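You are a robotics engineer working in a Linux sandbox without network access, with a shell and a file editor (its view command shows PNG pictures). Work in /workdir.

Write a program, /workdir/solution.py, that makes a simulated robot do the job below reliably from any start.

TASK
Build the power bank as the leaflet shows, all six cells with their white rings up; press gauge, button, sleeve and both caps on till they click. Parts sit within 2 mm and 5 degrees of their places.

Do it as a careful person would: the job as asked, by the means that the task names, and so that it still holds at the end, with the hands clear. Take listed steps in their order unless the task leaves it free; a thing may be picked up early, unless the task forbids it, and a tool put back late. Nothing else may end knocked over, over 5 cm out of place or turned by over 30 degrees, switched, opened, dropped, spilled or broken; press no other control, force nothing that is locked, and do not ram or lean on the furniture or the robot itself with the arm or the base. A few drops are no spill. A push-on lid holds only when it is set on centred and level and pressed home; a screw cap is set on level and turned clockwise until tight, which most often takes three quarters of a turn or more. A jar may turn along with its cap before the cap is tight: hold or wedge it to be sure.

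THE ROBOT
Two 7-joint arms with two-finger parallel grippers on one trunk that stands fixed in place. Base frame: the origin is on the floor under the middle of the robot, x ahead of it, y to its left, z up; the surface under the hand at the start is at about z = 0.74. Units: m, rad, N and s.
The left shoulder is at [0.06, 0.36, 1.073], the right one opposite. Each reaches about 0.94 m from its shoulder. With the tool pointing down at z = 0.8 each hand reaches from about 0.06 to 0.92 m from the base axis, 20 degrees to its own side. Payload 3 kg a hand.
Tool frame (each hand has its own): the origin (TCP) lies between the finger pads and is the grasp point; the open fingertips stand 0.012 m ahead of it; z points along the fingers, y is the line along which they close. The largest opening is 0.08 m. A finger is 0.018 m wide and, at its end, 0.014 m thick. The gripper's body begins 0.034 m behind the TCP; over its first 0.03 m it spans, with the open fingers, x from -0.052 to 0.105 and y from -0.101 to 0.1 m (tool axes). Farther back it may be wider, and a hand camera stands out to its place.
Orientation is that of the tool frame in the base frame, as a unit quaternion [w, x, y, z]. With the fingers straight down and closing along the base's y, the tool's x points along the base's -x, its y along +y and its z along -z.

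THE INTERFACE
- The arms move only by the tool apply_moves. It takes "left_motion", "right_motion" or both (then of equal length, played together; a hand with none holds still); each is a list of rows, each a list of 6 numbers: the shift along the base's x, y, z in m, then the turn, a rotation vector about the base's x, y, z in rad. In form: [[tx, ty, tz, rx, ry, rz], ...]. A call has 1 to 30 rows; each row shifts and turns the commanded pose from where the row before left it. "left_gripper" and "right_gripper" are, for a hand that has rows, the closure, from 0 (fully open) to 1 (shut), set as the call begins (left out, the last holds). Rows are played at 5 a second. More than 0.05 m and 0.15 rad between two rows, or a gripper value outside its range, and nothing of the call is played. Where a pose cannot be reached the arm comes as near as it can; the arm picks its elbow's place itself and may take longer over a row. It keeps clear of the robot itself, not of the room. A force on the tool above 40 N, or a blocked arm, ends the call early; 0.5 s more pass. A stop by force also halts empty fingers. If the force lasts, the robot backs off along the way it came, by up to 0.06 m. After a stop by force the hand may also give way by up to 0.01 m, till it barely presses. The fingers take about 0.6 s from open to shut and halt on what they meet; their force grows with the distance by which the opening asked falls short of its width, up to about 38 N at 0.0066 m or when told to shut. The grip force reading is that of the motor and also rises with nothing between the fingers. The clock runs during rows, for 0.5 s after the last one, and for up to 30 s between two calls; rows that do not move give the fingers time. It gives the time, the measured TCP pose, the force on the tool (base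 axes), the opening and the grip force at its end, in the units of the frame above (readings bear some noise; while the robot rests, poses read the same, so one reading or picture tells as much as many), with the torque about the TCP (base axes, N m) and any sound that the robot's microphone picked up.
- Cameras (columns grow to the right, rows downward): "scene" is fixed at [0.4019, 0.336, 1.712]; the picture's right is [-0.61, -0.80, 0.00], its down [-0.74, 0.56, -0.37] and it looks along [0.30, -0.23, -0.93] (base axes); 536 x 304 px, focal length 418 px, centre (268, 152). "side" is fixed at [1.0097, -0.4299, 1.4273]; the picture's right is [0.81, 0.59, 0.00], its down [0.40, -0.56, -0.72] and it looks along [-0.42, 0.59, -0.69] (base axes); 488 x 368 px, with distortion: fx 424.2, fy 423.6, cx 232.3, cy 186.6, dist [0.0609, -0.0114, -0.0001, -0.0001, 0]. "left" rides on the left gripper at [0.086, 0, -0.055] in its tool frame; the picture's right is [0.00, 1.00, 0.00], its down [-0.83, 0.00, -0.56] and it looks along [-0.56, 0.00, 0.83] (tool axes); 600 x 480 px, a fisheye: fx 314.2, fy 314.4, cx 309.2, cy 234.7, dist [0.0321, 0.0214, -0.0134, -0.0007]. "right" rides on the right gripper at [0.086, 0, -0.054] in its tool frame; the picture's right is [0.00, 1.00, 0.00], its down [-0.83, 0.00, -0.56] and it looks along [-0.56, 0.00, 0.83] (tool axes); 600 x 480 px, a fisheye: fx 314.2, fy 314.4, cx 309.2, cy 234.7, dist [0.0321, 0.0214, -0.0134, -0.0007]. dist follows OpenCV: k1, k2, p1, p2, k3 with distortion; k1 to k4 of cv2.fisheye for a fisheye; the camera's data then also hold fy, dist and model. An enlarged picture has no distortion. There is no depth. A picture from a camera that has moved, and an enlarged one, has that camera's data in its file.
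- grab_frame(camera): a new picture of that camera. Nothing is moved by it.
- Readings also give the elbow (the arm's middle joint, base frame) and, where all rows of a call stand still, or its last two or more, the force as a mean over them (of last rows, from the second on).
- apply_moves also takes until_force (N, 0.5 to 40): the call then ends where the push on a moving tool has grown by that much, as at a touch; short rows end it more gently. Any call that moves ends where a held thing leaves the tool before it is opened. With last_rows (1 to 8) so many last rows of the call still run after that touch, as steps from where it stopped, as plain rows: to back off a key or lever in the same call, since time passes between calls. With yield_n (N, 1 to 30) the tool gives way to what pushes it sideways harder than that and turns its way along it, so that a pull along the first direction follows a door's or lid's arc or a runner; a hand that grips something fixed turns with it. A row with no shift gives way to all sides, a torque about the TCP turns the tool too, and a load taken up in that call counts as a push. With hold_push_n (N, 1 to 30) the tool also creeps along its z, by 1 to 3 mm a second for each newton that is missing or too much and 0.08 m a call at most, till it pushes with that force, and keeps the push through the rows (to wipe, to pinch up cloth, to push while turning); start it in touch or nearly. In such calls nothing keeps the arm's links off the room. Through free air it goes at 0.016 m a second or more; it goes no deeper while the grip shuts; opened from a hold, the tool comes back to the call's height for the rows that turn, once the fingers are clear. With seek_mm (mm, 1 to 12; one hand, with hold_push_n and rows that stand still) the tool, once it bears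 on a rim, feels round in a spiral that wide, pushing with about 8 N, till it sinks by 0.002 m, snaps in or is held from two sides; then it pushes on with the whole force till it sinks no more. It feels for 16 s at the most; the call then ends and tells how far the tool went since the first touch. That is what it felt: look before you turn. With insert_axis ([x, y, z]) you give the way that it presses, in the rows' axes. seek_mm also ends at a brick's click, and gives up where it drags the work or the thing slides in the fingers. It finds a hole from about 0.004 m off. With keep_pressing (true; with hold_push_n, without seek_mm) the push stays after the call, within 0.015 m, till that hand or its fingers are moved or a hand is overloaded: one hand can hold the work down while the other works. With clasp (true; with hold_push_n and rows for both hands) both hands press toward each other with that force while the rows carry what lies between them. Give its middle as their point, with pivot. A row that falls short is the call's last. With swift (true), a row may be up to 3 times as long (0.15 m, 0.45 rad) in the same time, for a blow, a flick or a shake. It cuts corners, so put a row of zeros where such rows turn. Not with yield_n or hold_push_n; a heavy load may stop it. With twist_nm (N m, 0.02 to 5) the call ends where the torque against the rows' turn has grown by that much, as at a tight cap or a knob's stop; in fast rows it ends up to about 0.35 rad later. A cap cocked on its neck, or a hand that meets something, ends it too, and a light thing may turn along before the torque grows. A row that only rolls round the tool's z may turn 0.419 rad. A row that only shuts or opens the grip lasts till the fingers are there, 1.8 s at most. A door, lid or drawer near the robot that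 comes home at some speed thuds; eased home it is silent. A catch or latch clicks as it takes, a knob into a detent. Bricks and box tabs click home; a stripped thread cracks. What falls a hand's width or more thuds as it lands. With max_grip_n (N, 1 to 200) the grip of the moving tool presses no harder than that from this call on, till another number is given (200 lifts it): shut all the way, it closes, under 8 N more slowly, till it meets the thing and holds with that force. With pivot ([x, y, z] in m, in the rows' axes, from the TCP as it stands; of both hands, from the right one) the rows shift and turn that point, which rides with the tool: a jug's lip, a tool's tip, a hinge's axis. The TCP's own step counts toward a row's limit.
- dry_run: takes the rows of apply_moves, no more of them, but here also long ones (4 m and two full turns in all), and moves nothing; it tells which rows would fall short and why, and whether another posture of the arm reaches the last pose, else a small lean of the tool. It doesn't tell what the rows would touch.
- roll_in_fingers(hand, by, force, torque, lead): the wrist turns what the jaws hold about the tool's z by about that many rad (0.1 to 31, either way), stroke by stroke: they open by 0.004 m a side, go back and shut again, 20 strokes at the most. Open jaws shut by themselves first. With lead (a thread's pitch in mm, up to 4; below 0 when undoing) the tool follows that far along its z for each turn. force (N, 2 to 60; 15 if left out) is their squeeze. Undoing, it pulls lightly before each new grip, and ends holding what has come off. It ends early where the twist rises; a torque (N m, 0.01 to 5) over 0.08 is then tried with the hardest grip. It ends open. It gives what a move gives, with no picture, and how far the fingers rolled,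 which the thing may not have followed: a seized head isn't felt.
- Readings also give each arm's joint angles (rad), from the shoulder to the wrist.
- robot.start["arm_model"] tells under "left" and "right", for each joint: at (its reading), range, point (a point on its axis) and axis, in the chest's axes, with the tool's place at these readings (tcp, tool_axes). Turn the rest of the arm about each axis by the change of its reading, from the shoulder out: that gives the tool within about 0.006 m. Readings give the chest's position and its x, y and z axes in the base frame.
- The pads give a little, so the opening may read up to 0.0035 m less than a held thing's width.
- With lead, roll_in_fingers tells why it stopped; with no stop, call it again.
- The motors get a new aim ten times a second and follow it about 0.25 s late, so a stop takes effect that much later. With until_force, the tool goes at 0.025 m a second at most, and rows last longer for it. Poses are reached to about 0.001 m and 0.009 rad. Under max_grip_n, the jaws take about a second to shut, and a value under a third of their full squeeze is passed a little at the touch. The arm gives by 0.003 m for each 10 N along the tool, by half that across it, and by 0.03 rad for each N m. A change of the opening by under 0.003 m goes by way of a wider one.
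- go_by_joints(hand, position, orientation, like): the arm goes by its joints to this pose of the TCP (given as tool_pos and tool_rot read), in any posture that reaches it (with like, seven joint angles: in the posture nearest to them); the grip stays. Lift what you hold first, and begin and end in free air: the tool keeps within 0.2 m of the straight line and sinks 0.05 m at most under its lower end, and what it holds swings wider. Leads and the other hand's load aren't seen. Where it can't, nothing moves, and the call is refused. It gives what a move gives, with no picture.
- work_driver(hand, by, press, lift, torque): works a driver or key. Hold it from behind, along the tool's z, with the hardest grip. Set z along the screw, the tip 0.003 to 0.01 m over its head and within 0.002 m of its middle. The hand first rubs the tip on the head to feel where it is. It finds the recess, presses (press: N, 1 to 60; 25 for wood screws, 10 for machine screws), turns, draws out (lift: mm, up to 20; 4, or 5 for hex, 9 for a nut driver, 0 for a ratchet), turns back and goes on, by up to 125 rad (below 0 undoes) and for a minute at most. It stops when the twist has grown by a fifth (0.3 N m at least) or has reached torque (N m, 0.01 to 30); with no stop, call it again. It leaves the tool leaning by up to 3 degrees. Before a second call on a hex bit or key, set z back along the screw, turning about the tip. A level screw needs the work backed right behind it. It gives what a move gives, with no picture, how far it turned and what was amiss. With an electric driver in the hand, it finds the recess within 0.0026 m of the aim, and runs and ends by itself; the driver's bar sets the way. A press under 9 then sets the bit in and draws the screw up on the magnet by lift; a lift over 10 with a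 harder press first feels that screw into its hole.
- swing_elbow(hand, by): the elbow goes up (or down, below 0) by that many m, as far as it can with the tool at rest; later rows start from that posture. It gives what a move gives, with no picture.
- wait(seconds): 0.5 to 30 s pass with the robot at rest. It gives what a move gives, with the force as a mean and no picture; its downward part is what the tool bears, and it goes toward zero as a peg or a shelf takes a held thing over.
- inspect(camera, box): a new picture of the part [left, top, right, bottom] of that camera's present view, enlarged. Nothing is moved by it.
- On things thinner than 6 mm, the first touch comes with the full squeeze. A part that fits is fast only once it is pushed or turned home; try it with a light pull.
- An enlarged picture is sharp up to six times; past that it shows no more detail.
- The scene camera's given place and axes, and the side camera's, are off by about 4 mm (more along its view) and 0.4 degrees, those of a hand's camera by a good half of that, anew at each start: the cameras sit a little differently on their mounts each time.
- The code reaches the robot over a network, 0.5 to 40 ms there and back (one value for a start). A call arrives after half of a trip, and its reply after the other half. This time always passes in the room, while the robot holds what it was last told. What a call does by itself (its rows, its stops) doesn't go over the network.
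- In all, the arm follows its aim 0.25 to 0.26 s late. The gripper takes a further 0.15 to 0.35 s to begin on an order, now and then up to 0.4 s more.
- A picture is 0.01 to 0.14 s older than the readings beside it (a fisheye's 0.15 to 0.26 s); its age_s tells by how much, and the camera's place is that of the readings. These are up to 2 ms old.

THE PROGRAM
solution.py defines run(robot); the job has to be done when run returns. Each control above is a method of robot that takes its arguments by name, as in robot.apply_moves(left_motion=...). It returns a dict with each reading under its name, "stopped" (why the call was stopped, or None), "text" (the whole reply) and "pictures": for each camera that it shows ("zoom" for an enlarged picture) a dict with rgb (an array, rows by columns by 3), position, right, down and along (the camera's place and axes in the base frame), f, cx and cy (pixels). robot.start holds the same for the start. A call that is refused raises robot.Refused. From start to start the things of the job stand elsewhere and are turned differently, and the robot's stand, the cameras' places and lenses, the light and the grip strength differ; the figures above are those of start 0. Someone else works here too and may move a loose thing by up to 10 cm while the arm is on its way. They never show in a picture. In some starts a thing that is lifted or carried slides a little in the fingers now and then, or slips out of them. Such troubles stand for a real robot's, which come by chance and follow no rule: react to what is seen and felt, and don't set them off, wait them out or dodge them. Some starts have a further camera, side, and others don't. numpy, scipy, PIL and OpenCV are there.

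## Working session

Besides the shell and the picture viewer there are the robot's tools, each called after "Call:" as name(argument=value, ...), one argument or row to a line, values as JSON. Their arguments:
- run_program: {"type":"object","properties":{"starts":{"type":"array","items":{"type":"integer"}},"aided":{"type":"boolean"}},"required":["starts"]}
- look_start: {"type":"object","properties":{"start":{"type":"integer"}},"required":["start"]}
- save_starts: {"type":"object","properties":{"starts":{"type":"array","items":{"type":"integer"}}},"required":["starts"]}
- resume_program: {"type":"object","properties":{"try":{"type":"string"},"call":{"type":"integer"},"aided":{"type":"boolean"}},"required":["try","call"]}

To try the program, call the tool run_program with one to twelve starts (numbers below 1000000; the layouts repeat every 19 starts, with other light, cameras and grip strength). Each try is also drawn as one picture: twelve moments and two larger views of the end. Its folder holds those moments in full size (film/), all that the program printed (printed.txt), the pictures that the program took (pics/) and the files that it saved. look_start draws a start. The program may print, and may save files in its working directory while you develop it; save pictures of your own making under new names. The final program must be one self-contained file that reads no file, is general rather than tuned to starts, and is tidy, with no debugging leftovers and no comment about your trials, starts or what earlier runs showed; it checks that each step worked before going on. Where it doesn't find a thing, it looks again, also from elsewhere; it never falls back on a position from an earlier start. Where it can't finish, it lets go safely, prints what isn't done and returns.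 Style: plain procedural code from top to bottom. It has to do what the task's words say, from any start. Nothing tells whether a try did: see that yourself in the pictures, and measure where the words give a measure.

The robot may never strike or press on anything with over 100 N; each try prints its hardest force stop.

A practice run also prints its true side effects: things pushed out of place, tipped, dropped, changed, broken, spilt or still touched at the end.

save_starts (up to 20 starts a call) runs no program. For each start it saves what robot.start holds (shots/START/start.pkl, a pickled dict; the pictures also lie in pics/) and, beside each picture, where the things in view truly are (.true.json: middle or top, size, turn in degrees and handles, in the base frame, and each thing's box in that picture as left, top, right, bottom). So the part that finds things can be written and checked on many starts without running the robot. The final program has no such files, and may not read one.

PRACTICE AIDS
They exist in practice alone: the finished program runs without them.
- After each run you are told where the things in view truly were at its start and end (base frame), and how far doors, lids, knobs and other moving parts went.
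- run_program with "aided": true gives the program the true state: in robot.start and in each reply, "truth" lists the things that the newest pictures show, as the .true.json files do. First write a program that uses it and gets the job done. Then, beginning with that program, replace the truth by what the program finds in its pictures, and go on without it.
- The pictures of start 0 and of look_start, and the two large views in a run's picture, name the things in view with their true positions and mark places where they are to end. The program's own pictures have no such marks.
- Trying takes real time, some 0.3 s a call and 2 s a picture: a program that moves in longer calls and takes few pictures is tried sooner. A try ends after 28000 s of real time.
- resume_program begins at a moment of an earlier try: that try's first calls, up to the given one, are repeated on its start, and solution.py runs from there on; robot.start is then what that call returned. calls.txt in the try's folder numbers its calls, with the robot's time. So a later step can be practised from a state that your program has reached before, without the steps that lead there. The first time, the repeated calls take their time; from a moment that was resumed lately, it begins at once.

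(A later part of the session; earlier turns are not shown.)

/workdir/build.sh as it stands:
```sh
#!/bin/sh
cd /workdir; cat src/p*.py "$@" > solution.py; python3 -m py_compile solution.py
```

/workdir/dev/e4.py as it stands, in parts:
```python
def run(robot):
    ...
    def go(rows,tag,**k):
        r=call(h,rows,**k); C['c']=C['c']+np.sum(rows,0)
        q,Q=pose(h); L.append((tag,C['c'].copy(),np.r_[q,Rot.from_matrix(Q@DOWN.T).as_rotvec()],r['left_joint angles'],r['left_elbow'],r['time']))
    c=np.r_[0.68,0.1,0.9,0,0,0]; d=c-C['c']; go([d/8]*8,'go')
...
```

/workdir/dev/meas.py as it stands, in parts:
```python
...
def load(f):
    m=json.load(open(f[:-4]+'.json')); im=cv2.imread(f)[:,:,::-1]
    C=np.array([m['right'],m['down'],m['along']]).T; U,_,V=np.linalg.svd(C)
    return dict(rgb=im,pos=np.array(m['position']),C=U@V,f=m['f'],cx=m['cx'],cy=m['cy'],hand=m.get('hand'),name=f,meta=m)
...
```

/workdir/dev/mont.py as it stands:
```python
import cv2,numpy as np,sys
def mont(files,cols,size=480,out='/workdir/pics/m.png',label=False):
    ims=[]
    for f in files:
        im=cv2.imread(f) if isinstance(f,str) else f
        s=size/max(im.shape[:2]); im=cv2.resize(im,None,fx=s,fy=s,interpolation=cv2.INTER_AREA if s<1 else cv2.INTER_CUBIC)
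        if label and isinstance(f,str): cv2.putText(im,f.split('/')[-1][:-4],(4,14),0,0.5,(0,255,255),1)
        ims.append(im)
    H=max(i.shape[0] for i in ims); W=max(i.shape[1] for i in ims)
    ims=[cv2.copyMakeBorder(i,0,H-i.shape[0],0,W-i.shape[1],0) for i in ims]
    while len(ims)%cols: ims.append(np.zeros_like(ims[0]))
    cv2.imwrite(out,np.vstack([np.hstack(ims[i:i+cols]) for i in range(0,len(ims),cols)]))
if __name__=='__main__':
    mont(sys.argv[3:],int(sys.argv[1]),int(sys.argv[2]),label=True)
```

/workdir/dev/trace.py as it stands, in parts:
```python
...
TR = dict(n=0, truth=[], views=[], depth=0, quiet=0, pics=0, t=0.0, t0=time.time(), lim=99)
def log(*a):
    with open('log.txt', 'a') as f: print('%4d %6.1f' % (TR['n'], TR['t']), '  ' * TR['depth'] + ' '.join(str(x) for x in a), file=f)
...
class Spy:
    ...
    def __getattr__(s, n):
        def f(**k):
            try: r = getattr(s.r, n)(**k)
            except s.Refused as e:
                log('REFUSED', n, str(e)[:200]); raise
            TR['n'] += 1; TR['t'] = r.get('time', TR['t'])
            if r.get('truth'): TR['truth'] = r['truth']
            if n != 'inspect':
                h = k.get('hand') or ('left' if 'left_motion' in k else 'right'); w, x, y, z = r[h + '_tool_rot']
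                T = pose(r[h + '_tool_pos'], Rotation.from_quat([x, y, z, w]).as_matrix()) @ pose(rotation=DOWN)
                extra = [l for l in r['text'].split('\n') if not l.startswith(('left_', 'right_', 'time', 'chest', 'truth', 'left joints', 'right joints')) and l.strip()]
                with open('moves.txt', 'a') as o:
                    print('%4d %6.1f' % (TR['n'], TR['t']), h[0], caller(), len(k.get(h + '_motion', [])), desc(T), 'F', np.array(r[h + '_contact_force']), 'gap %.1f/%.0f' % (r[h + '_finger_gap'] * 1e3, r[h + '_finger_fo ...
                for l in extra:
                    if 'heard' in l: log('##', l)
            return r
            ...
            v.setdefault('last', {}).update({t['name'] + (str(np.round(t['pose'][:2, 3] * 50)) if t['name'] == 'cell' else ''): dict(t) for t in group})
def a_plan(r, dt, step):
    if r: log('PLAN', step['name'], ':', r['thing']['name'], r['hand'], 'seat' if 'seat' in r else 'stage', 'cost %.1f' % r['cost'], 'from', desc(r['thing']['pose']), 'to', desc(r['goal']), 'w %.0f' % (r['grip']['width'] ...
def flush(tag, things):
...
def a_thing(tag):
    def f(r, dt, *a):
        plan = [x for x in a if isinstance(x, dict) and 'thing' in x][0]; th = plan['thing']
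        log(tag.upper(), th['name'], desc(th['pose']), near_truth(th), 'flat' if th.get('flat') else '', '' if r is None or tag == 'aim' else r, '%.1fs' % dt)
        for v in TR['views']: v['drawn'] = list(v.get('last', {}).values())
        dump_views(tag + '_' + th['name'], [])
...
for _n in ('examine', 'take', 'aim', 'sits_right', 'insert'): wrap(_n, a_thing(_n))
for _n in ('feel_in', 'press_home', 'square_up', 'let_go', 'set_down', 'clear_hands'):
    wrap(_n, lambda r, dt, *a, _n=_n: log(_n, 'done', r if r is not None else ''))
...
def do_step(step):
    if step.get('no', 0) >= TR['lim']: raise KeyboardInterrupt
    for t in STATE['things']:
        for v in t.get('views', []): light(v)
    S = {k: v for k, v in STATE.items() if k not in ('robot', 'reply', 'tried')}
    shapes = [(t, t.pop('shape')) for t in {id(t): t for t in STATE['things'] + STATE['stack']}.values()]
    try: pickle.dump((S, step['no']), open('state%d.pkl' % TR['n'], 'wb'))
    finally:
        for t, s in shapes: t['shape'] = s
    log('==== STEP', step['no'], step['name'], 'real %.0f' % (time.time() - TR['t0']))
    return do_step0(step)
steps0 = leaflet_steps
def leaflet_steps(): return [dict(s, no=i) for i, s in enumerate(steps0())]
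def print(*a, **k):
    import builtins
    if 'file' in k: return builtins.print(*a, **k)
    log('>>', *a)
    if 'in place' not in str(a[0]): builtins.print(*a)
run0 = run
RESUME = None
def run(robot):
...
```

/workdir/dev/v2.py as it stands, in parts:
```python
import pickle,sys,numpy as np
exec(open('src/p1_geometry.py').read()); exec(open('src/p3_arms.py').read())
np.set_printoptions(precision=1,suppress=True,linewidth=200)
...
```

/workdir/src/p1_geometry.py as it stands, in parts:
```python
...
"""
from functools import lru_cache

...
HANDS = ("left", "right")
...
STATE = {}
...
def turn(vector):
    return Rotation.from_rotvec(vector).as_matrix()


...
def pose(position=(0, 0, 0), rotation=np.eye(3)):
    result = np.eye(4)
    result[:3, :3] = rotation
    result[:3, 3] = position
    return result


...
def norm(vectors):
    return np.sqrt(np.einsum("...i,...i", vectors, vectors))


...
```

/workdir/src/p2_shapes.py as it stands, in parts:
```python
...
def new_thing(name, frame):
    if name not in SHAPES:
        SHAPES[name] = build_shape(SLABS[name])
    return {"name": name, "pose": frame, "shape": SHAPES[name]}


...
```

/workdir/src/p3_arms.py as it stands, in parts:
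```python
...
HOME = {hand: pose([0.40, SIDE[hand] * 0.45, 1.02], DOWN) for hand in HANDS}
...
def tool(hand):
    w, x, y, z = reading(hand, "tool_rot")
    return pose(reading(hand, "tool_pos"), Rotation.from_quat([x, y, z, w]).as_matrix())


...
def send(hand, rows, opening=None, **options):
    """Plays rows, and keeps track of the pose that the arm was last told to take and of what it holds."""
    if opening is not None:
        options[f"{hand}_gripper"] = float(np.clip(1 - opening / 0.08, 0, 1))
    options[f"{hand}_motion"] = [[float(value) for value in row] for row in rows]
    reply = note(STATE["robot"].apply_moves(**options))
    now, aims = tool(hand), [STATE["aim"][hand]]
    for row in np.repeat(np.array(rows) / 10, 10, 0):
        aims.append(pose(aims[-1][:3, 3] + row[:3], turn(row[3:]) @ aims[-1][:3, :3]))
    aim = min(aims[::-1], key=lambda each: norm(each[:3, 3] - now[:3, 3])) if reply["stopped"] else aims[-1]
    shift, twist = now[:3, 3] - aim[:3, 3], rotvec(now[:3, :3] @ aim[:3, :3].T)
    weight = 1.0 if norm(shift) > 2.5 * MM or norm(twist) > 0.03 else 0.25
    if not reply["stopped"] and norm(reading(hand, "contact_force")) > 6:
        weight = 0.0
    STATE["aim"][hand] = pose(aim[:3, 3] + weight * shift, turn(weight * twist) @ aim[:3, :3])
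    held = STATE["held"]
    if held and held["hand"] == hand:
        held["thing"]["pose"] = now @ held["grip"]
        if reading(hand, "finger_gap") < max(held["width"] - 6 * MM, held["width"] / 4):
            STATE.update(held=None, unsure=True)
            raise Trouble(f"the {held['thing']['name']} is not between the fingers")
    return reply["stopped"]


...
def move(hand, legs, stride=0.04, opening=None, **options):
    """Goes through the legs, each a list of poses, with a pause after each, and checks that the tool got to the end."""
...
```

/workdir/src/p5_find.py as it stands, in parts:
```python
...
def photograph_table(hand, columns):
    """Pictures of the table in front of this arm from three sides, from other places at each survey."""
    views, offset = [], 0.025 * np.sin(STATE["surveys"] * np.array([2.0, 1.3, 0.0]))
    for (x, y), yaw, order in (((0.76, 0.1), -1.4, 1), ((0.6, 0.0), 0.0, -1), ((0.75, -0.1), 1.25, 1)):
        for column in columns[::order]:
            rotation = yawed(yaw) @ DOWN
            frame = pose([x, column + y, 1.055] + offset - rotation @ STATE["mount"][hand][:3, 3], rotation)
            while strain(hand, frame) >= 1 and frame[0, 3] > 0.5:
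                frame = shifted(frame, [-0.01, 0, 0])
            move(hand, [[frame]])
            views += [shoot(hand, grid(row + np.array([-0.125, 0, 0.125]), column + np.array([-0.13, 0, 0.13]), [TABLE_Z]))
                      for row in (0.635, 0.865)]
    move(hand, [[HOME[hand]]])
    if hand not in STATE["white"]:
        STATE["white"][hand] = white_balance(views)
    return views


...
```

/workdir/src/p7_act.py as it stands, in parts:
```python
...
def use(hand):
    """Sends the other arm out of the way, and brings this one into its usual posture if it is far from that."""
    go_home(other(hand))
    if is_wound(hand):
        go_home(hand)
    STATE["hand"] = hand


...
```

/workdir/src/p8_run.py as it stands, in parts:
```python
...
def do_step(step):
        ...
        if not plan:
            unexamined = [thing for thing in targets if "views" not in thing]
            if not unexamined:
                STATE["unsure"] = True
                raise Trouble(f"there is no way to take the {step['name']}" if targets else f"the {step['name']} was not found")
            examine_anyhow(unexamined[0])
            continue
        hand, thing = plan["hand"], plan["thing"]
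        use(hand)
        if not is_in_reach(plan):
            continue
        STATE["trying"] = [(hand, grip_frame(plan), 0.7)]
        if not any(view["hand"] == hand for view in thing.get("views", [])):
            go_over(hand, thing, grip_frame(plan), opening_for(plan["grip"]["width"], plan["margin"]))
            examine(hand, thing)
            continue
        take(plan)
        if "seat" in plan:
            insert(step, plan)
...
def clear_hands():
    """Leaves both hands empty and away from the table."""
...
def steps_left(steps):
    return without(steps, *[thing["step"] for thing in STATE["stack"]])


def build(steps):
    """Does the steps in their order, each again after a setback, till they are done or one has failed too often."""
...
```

```bash
cd /workdir; ls /tmp/found*.pkl | wc -l; cat dev/g1.py; cat dev/lib.py; cat dev/lg.sh dev/mv.sh; ls runs | tail -5; grep -h "fall short\|in reach" -r runs/02*/*/printed.txt runs/02*/printed.txt 2>/dev/null | head -5
```

```text
19
exec(open('/workdir/dev/lib.py').read())
def sim(s, verbose=False):
    d=pickle.load(open('/tmp/found%d.pkl'%s,'rb'))
    STATE.clear(); STATE.update(things=[new_thing(f[0],f[1]) for f in d['F']],stack=[],held=None,hand='left',mistakes=[],failures=[])
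    W=true_things(d['T'])
    for t in STATE['things']:
        if t['name'] in ('gauge','button','cell','dust cap') and 0<tilt_of(t['pose'])<0.35:
            c=[w for w in W if w['name']==t['name'] and norm(middle(w)-middle(t))<.01]
            if not c or c[0]['tilt']<2:
                f=laid_flat(t,STATE['things'])
                if f: t['pose']=f['pose']
    out=[]; t0=time.process_time(); tm=0
    for step in leaflet_steps():
        try:
            for k in range(8):
                t1=time.process_time(); tg=[t for t in loose_things() if t['name']==step['name']]
                if not tg: raise Trouble('not found '+step['name'])
                plan=next_transfer(step,tg)
                if not plan: raise Trouble('no way '+step['name'])
                tm=max(tm,time.process_time()-t1); th=plan['thing']; STATE['hand']=plan['hand']
                fr=grip_frame(plan); lean=np.degrees(np.arccos(min(1,-fr[2,2]))); lean2=np.degrees(np.arccos(min(1,-(plan["goal"]@plan["grip"]["tool"])[2,2])))
                out.append('%s%s:%s%.1f%s'%('' if 'seat' in plan else '*',th['name'][:3],plan['hand'][0].upper(),plan['cost'],'/%.0f>%.0f'%(lean,lean2) if max(lean,lean2)>3 else '')+('' if 'seat' in plan else '@%d,%d'%tuple(plan['goal'][:2,3]*1e3)+('T%d>%d'%(np.degrees(tilt_of(th['pose'])),round(np.degrees(tilt_of(plan['goal'])))) if tilt_of(th['pose'])>.1 else '')))
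                th['pose']=plan['goal'] if 'seat' in plan else settled(th,plan['goal'])['pose']
                if 'seat' in plan or (th['name']==step['name']=='foot' and tilt_of(plan['goal'])<.1):
                    STATE['stack'].append(th); break
            else: out.append('LOOP'); break
        except Trouble as e:
            out.append('!!'+str(e)); 
            if step['name'] not in ('button','dust cap','gauge'): break
    print(s,'%.0fs/%.1f'%(time.process_time()-t0,tm),' '.join(out),flush=True)
for s in map(int,sys.argv[1:]): sim(s)
import os; os.environ["OPENBLAS_NUM_THREADS"]="1"
import glob,pickle,json,sys,time
for _f in sorted(glob.glob('/workdir/src/p*.py')): exec(compile(open(_f).read(),_f,'exec'))
exec(open('/workdir/dev/hooks.py').read())
sys.path.insert(0,'/workdir/dev'); from mont import mont
def load_survey(path):
    d=pickle.load(open(path,'rb'))
    STATE.update(shift={h:np.zeros(3) for h in HANDS},mount={h:d['mount'][h].copy() for h in HANDS},given_mount=d['mount'])
    return d
def load_view(f):
    m=json.load(open(f[:-4]+'.json')); T=pose(m['tp'],np.array(m['tR'])); C=camera_frame(m); h=m['hand']
    if 'mount' not in STATE: STATE.update(shift={h:np.zeros(3) for h in HANDS},mount={},given_mount={})
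    if h not in STATE['mount']: STATE['mount'][h]=STATE['given_mount'][h]=inverse(T)@C
    return dict(rgb=np.ascontiguousarray(cv2.imread(f)[:,:,::-1]),f=m['f'],centre=np.array([m['cx'],m['cy']]),hand=h,gap=m['gap'],tool=C@inverse(STATE['given_mount'][h]))
def load_pkl(f):
    d=pickle.load(open(f,'rb')); STATE.update(mount=d["mount"],given_mount=d["given"],white={h:np.array([.1,.02,-.12]) for h in HANDS})
    return d['view'],[new_thing(n,P) for n,P in d['poses']]
def show(ims,cols,size):
    for i,im in enumerate(ims): cv2.imwrite('/tmp/i%d.png'%i,im)
    os.system('python3 /workdir/dev/mont.py %d %d '%(cols,size)+' '.join('/tmp/i%d.png'%i for i in range(len(ims))))
def survey_of(s):
    f=(glob.glob('/workdir/runs/018_start%d/survey.pkl'%(s+19))+glob.glob('/workdir/runs/016_start%d/survey.pkl'%s))[0]
    d=pickle.load(open(f,'rb')); STATE.update(mount={h:d['mount'][h].copy() for h in HANDS},given_mount=d.get("given",d["mount"]),white={},mistakes=[])
    return [v for v in d['V'] if not v.get('cal')],d['truth']
def load_state(run,n):
    S,no=pickle.load(open('/workdir/runs/%s/state%d.pkl'%(run,n),'rb')); STATE.clear(); STATE.update(S)
    for t in STATE['things']+STATE['stack']: t['shape']=new_thing(t['name'],None)['shape']
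    return no
#!/bin/sh
# usage: lg.sh run from to [all]
awk -v a=$2 -v b=$3 '$1>=a && $1<=b' /workdir/runs/$1/log.txt | grep -v '^ *[0-9]* *[0-9.]*     \(cell tray\|board tray\|leaflet\)' | { [ -n "$4" ] && cat || grep -v "refine\|  grip (\|let_go done\|set_down done"; } | cut -c1-${W:-190}
#!/bin/sh
awk -v a=$2 -v b=$3 '$1>=a && $1<=b' /workdir/runs/$1/moves.txt | sed 's/: the force on the tool changed by.*//; s/ (left hand)//; s/ (right hand)//' | cut -c1-${W:-190}
022_start8
022_start9
023_start3
023_start8
023_start9
['stopped', 'text', 'every row is in reach', 'truth', 'pictures']
['stopped', 'text', 'every row is in reach', 'truth', 'pictures']
['stopped', 'text', 'left hand would fall short', 'truth', 'pictures']
```

```bash
cd /workdir; grep -h "fall short\|in reach\|Refused\|refused" -r runs/02[123]*/printed.txt runs/02[123]*/log.txt runs/02[123]*/*.txt 2>/dev/null | cut -c1-330 | sed 's/[0-9][0-9.]*/N/g' | sort | uniq -c | sort -rn | head -14; grep -h heard runs/020*/moves.txt | sed 's/.*gap [0-9./]* //' | sort | uniq -c | sort -rn | head
```

```text
     14 Refused: N is not a number from N to N
      4 ['stopped', 'text', 'every row is in reach', 'truth', 'pictures']
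      2 ['stopped', 'text', 'left hand would fall short', 'truth', 'pictures']
     12 heard: snap
      2 heard: snap | stopped in row 8 (left hand): the force on the tool changed by as much as was asked; the commanded pose now lies on the row's line, as far along a
      2 heard: snap | stopped in row 11 (left hand): the force on the tool changed by as much as was asked; the commanded pose now lies on the row's line, as far along 
      2 heard: pop | stopped in row 11 (left hand): the force on the tool changed by as much as was asked; the commanded pose now lies on the row's line, as far along a
      1 heard: thud | stopped in row 10 (left hand): the held thing left the tool; the commanded pose is now the measured one
      1 heard: snap, pop
      1 heard: snap | stopped in row 9 (right hand): the force on the tool changed by as much as was asked; the commanded pose now lies on the row's line, as far along 
      1 heard: snap | stopped in row 8 (right hand): the force on the tool changed by as much as was asked; the commanded pose now lies on the row's line, as far along 
      1 heard: snap | stopped in row 15 (right hand): the force on the tool changed by as much as was asked; the commanded pose now lies on the row's line, as far along
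      1 heard: snap | stopped in row 13 (right hand): the force on the tool changed by as much as was asked; the commanded pose now lies on the row's line, as far along
```

```bash
cd /workdir; grep -B8 "Refused: " runs/02[123]*/printed.txt | head -24 | cut -c1-200; grep -h "short\|reach" runs/02[123]*/*.txt | cut -c1-400 | sort | uniq | head -12; grep -n "dry_run" dev/*.py | cut -c1-260
```

```text
    raise Trouble(f"the {hand} arm fell short")
<run_path>.Trouble: the left arm fell short
['stopped', 'text', 'every row is in reach', 'truth', 'pictures']
['stopped', 'text', 'left hand would fall short', 'truth', 'pictures']
dev/e3.py:20:    print(robot.dry_run(left_motion=[[0.3,0,0,0,0,0]]),file=f)
dev/e3.py:21:    print(robot.dry_run(left_motion=[[0.03,0,0,0,0,0.3]])['text'],file=f)
dev/e3.py:22:    print(robot.dry_run(left_motion=[[0.0,0,0,0,0,1.0]]*3)['text'],file=f)
dev/x3.py:13:        t=time.time(); r=robot.dry_run(**{h+'_motion':[x.tolist() for x in rows_through(frames[0],frames[1:])]})
```

```bash
cd /workdir; cat dev/x3.py; ls runs/023_start3; head -c 1500 runs/023_start3/printed.txt; grep -l "Refused: " runs/02*/* 2>/dev/null | head -3; grep -rh "would fall short" runs/0*/ --include=*.txt --include=*.json | cut -c1-500 | head -5
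```

```text
def run(robot):
    begin(robot); out=[]; rng=np.random.default_rng(int(robot.start['left_tool_pos'][1]*1e4)); t0=time.time()
    for h in HANDS: move(h, [[HOME[h]]], opening=0.08); print(h, reading(h,'joint angles'))
    while time.time()-t0<240:
        h=HANDS[rng.integers(2)]; far=rng.random()<.6
        p=np.array([rng.uniform(.55,.95),rng.uniform(-.25,.6),rng.uniform(.75,.83)]); o=unit((p-SHOULDER[h])*[1,1,0])
        lean=rng.uniform(0,1.38); a=rng.normal()*.5 if far else rng.uniform(-3.14,3.14); d=yawed(a)@o
        R=turn(np.cross(d,UP)*lean)@yawed(np.arctan2(d[1],d[0])+np.pi*rng.integers(2))@DOWN; F=pose(p,R)
        w,fo,fine=arm_shape(h,F); D=norm(w-SHOULDER[h])
        if D>.725 or (far and D<.69): continue
        frames=[STATE['aim'][h]]
        for g in (shifted(F,.07*UP),F): frames+=between(h,frames[-1],g,.2,.7)
        t=time.time(); r=robot.dry_run(**{h+'_motion':[x.tolist() for x in rows_through(frames[0],frames[1:])]})
        out.append((h,F,r['text'],time.time()-t,len(frames)-1))
    print(list(r.keys())); pickle.dump(out,open('dry.pkl','wb'))
calls.txt
dry.pkl
film
film.png
pics
printed.txt
solution.py
left [-0.17 -0.56 -0.09  2.75 -0.06  0.94 -0.21]
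right [ 0.02 -0.58 -0.28  2.75 -0.19  0.96 -0.11]
['stopped', 'text', 'every row is in reach', 'truth', 'pictures']
runs/022_start3/log.txt
runs/022_start8/log.txt
runs/022_start9/log.txt
{'stopped': None, 'text': 'left hand would fall short: row 1 (row 1: the arm is stretched; short by 0.163 m and 0.0 rad; no clear posture reaches the last pose from here)', 'left hand would fall short': 'row 1 (row 1: the arm is stretched; short by 0.163 m and 0.0 rad; no clear posture reaches the last pose from here)', 'pictures': {}}
left hand would fall short: row 3 (row 3: the arm would meet the other arm; short by 0.0 m and 0.995 rad; another posture of the arm reaches the last pose)
['stopped', 'text', 'left hand would fall short', 'truth', 'pictures']
```

```bash
cd /workdir; python3 - <<'E'
import re
s=open('dev/trace.py').read()
s=s.replace("""            if n != 'inspect':
                h =""","""            if n == 'dry_run':
                if 'fall short' in r['text']: log('DRY', r['text'].split('\\n')[0][:260])
            elif n != 'inspect':
                h =""")
s=s.replace("""'gap %.1f/%.0f' % (r[h + '_finger_gap'] * 1e3, r[h + '_finger_force']), ' | '""","""'gap %.1f/%.0f' % (r[h + '_finger_gap'] * 1e3, r[h + '_finger_force']), 'q%.1f' % np.abs(np.array(r[h + '_joint angles'])[[0, 2, 4]]).max(), ' | '""")
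s=s.replace("def a_plan(r, dt, step):\n    if r:","def a_plan(r, dt, step, targets):\n    if not r: log('NO PLAN', step['name'], '%.1fs' % dt)\n    else:")
s=s.replace("""        plan = [x for x in a if isinstance(x, dict) and 'thing' in x][0]; th = plan['thing']
""","""        th = ([x['thing'] for x in a if isinstance(x, dict) and 'thing' in x] + [x for x in a if isinstance(x, dict) and 'shape' in x])[0]
""")
s=s.replace("for _n in ('feel_in', 'press_home', 'square_up', 'let_go', 'set_down', 'clear_hands'):","for _n in ('feel_in', 'press_home', 'square_up', 'let_go', 'set_down', 'clear_hands', 'unwind', 'examine_anyhow', 'free_hand'):")
s=s.replace("    if step.get('no', 0) >= TR['lim']: raise KeyboardInterrupt\n","    if step.get('no', 0) >= TR['lim'] or time.time() - TR['t0'] > TR['real']: raise KeyboardInterrupt\n")
s=s.replace("lim=99)","lim=99, real=3300)")
s=s.replace("""    S = {k: v for k, v in STATE.items() if k not in ('robot', 'reply', 'tried')}""","""    S = {k: v for k, v in STATE.items() if k not in ('robot', 'reply', 'tried', 'lens')}""")
s=s.replace("""def leaflet_steps(): return [dict(s, no=i) for i, s in enumerate(steps0())]""","""def leaflet_steps():
    steps = steps0()
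    for i, s in enumerate(steps): s['no'] = i
    return steps""")
a=s.index("RESUME = None"); 
s=s[:a]+'''def run(robot):
    os.makedirs('v', exist_ok=True); robot = Spy(robot)
    try: run0(robot)
    except KeyboardInterrupt: print('limit')
    except Exception:
        log(traceback.format_exc()); raise
    finally: log('END real %.0f' % (time.time() - TR['t0']))
'''
open('dev/trace.py','w').write(s)

s=open('src/p5_find.py').read()
s=s.replace("""    views, offset = [], 0.025 * np.sin(STATE["surveys"] * np.array([2.0, 1.3, 0.0]))
""","""    use(hand)
    views, offset = [], 0.025 * np.sin(STATE["surveys"] * np.array([2.0, 1.3, 0.0]))
""")
s=s.replace("""            move(hand, [[frame]])
            views +=""","""            with suppress(Trouble):
                move(hand, [[frame]])
            views +=""")
s=s.replace("""    move(hand, [[HOME[hand]]])
    if hand not in""","""    with suppress(Trouble):
        move(hand, [[HOME[hand]]])
    if hand not in""")
open('src/p5_find.py','w').write(s)
s=open('src/p1_geometry.py').read()
s=s.replace("from functools import","from contextlib import suppress\nfrom functools import")
open('src/p1_geometry.py','w').write(s)
E
cat > dev/mock.py <<'E'
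exec(open('/workdir/dev/lib.py').read())
class Mock:
    class Refused(Exception): pass
    def __init__(s):
        s.T={h:HOME[h].copy() for h in HANDS}; s.gap={h:.08 for h in HANDS}; s.t=0; s.n=0; s.start=s.rep(); s.width=None
    def rep(s,stopped=None,text=''):
        r=dict(stopped=stopped,text=text,pictures={},time=s.t)
        for h in HANDS:
            x,y,z,w=Rotation.from_matrix(s.T[h][:3,:3]).as_quat()
            r.update({h+'_tool_pos':s.T[h][:3,3].tolist(),h+'_tool_rot':[w,x,y,z],h+'_contact_force':[0,0,0],h+'_finger_gap':s.gap[h],h+'_finger_force':0,h+'_joint angles':[0]*7})
        return r
    def apply_moves(s,**k):
        s.n+=1
        for h in HANDS:
            if h+'_motion' in k:
                rows=np.array(k[h+'_motion']); assert len(rows)<=30 and norm(rows[:,:3]).max()<=.05 and norm(rows[:,3:]).max()<=.15,(rows)
                s.t+=.5+.2*len(rows)
                for r in rows: s.T[h]=pose(s.T[h][:3,3]+r[:3],turn(r[3:])@s.T[h][:3,:3])
                if h+'_gripper' in k:
                    s.gap[h]=.08*(1-k[h+'_gripper'])
                    if s.width: s.gap[h]=max(s.gap[h],s.width); s.width=None
        return s.rep()
    def dry_run(s,**k):
        rows=np.array(list(k.values())[0]); assert norm(rows[:,:3]).sum()<4 and norm(rows[:,3:]).sum()<12.5
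        return dict(text='every row is in reach')
take0=take
def take(plan):
    R.width=None; g=send
    def send2(hand,rows,opening=None,**o):
        if opening==0: R.width=plan['grip']['width']
        return g(hand,rows,opening,**o)
    globals()['send']=send2
    try: take0(plan)
    finally: globals()['send']=g
def shoot(hand,points): return dict(hand=hand,tool=tool(hand),gap=R.gap[hand])
def refine(group,*a,**k): group[0]['marks']=100; return .9
def tell_sides(*a): pass
def choose_pose(*a): pass
bd0=bear_down
def bear_down(hand,limit,floor=0.):
    bd0(hand,limit,max(floor,tool(hand)[2,3]-.002))
    if steps_left(STEPS)[0]['clicks']: STATE['clicks']=sum(bool(e['step'].get('clicks')) for e in STATE['stack'])+1
def survey():
    if STATE['things']: STATE['unsure']=False; return
    d=pickle.load(open('/tmp/found%d.pkl'%N,'rb')); STATE.update(things=[new_thing(f[0],f[1]) for f in d['F']],unsure=False)
for N in map(int,sys.argv[1:]):
    R=Mock(); m=pickle.load(open('/workdir/runs/016_start0/survey.pkl','rb'))['mount']
    STATE.clear(); STATE.update(robot=R, reply=R.start, aim={h:HOME[h].copy() for h in HANDS}, lens={}, mount=m, given_mount=m, white={}, clicks=0, surveys=0, things=[], stack=[], held=None, hand="left", unsure=True, mistakes=[], failures=[])
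    STEPS=leaflet_steps(); t=time.process_time(); build(STEPS); clear_hands(); print(N,'left',len(steps_left(STEPS)),R.n,R.t,time.process_time()-t)
E
python3 dev/mock.py 0 2>&1 | tail -30
```

```text
Traceback (most recent call last):
  File "/workdir/dev/mock.py", line 47, in <module>
    R=Mock(); m=pickle.load(open('/workdir/runs/016_start0/survey.pkl','rb'))['mount']
                            ~~~~^^^^^^^^^^^^^^^^^^^^^^^^^^^^^^^^^^^^^^^^^^^^
FileNotFoundError: [Errno 2] No such file or directory: '/workdir/runs/016_start0/survey.pkl'
```

```bash
cd /workdir; f=$(ls runs/018*/survey.pkl | head -1); sed -i "s#/workdir/runs/016_start0/survey.pkl#/workdir/$f#" dev/mock.py; python3 dev/mock.py 0 6 2>&1 | tail -50; df -h /workdir | tail -1
```

```text
The foot is in place.
The green is in place.
The grey is in place.
The cell is in place.
The cell is in place.
The cell is in place.
The cell is in place.
The cell is in place.
The cell is in place.
The red is in place.
The yellow is in place.
The blue is in place.
The gauge is in place.
The button is in place.
The sleeve is in place.
The top cap is in place.
The dust cap is in place.
0 left 0 381 796.4999999999997 54.661485666
The foot is in place.
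The green is in place.
The grey is in place.
The cell is in place.
The cell is in place.
The cell is in place.
The cell is in place.
The cell is in place.
The cell is in place.
The red is in place.
The yellow is in place.
The blue is in place.
The gauge is in place.
The button is in place.
The sleeve is in place.
The top cap is in place.
The dust cap is in place.
6 left 0 405 829.2999999999998 51.279628886
/dev/vda        252G  7.1G   75G   9% /
```

```bash
cd /workdir; echo "TR['lim']=99" > dev/opt.py; ./build.sh dev/hooks.py dev/trace.py dev/opt.py
```

```text
(no output)
```

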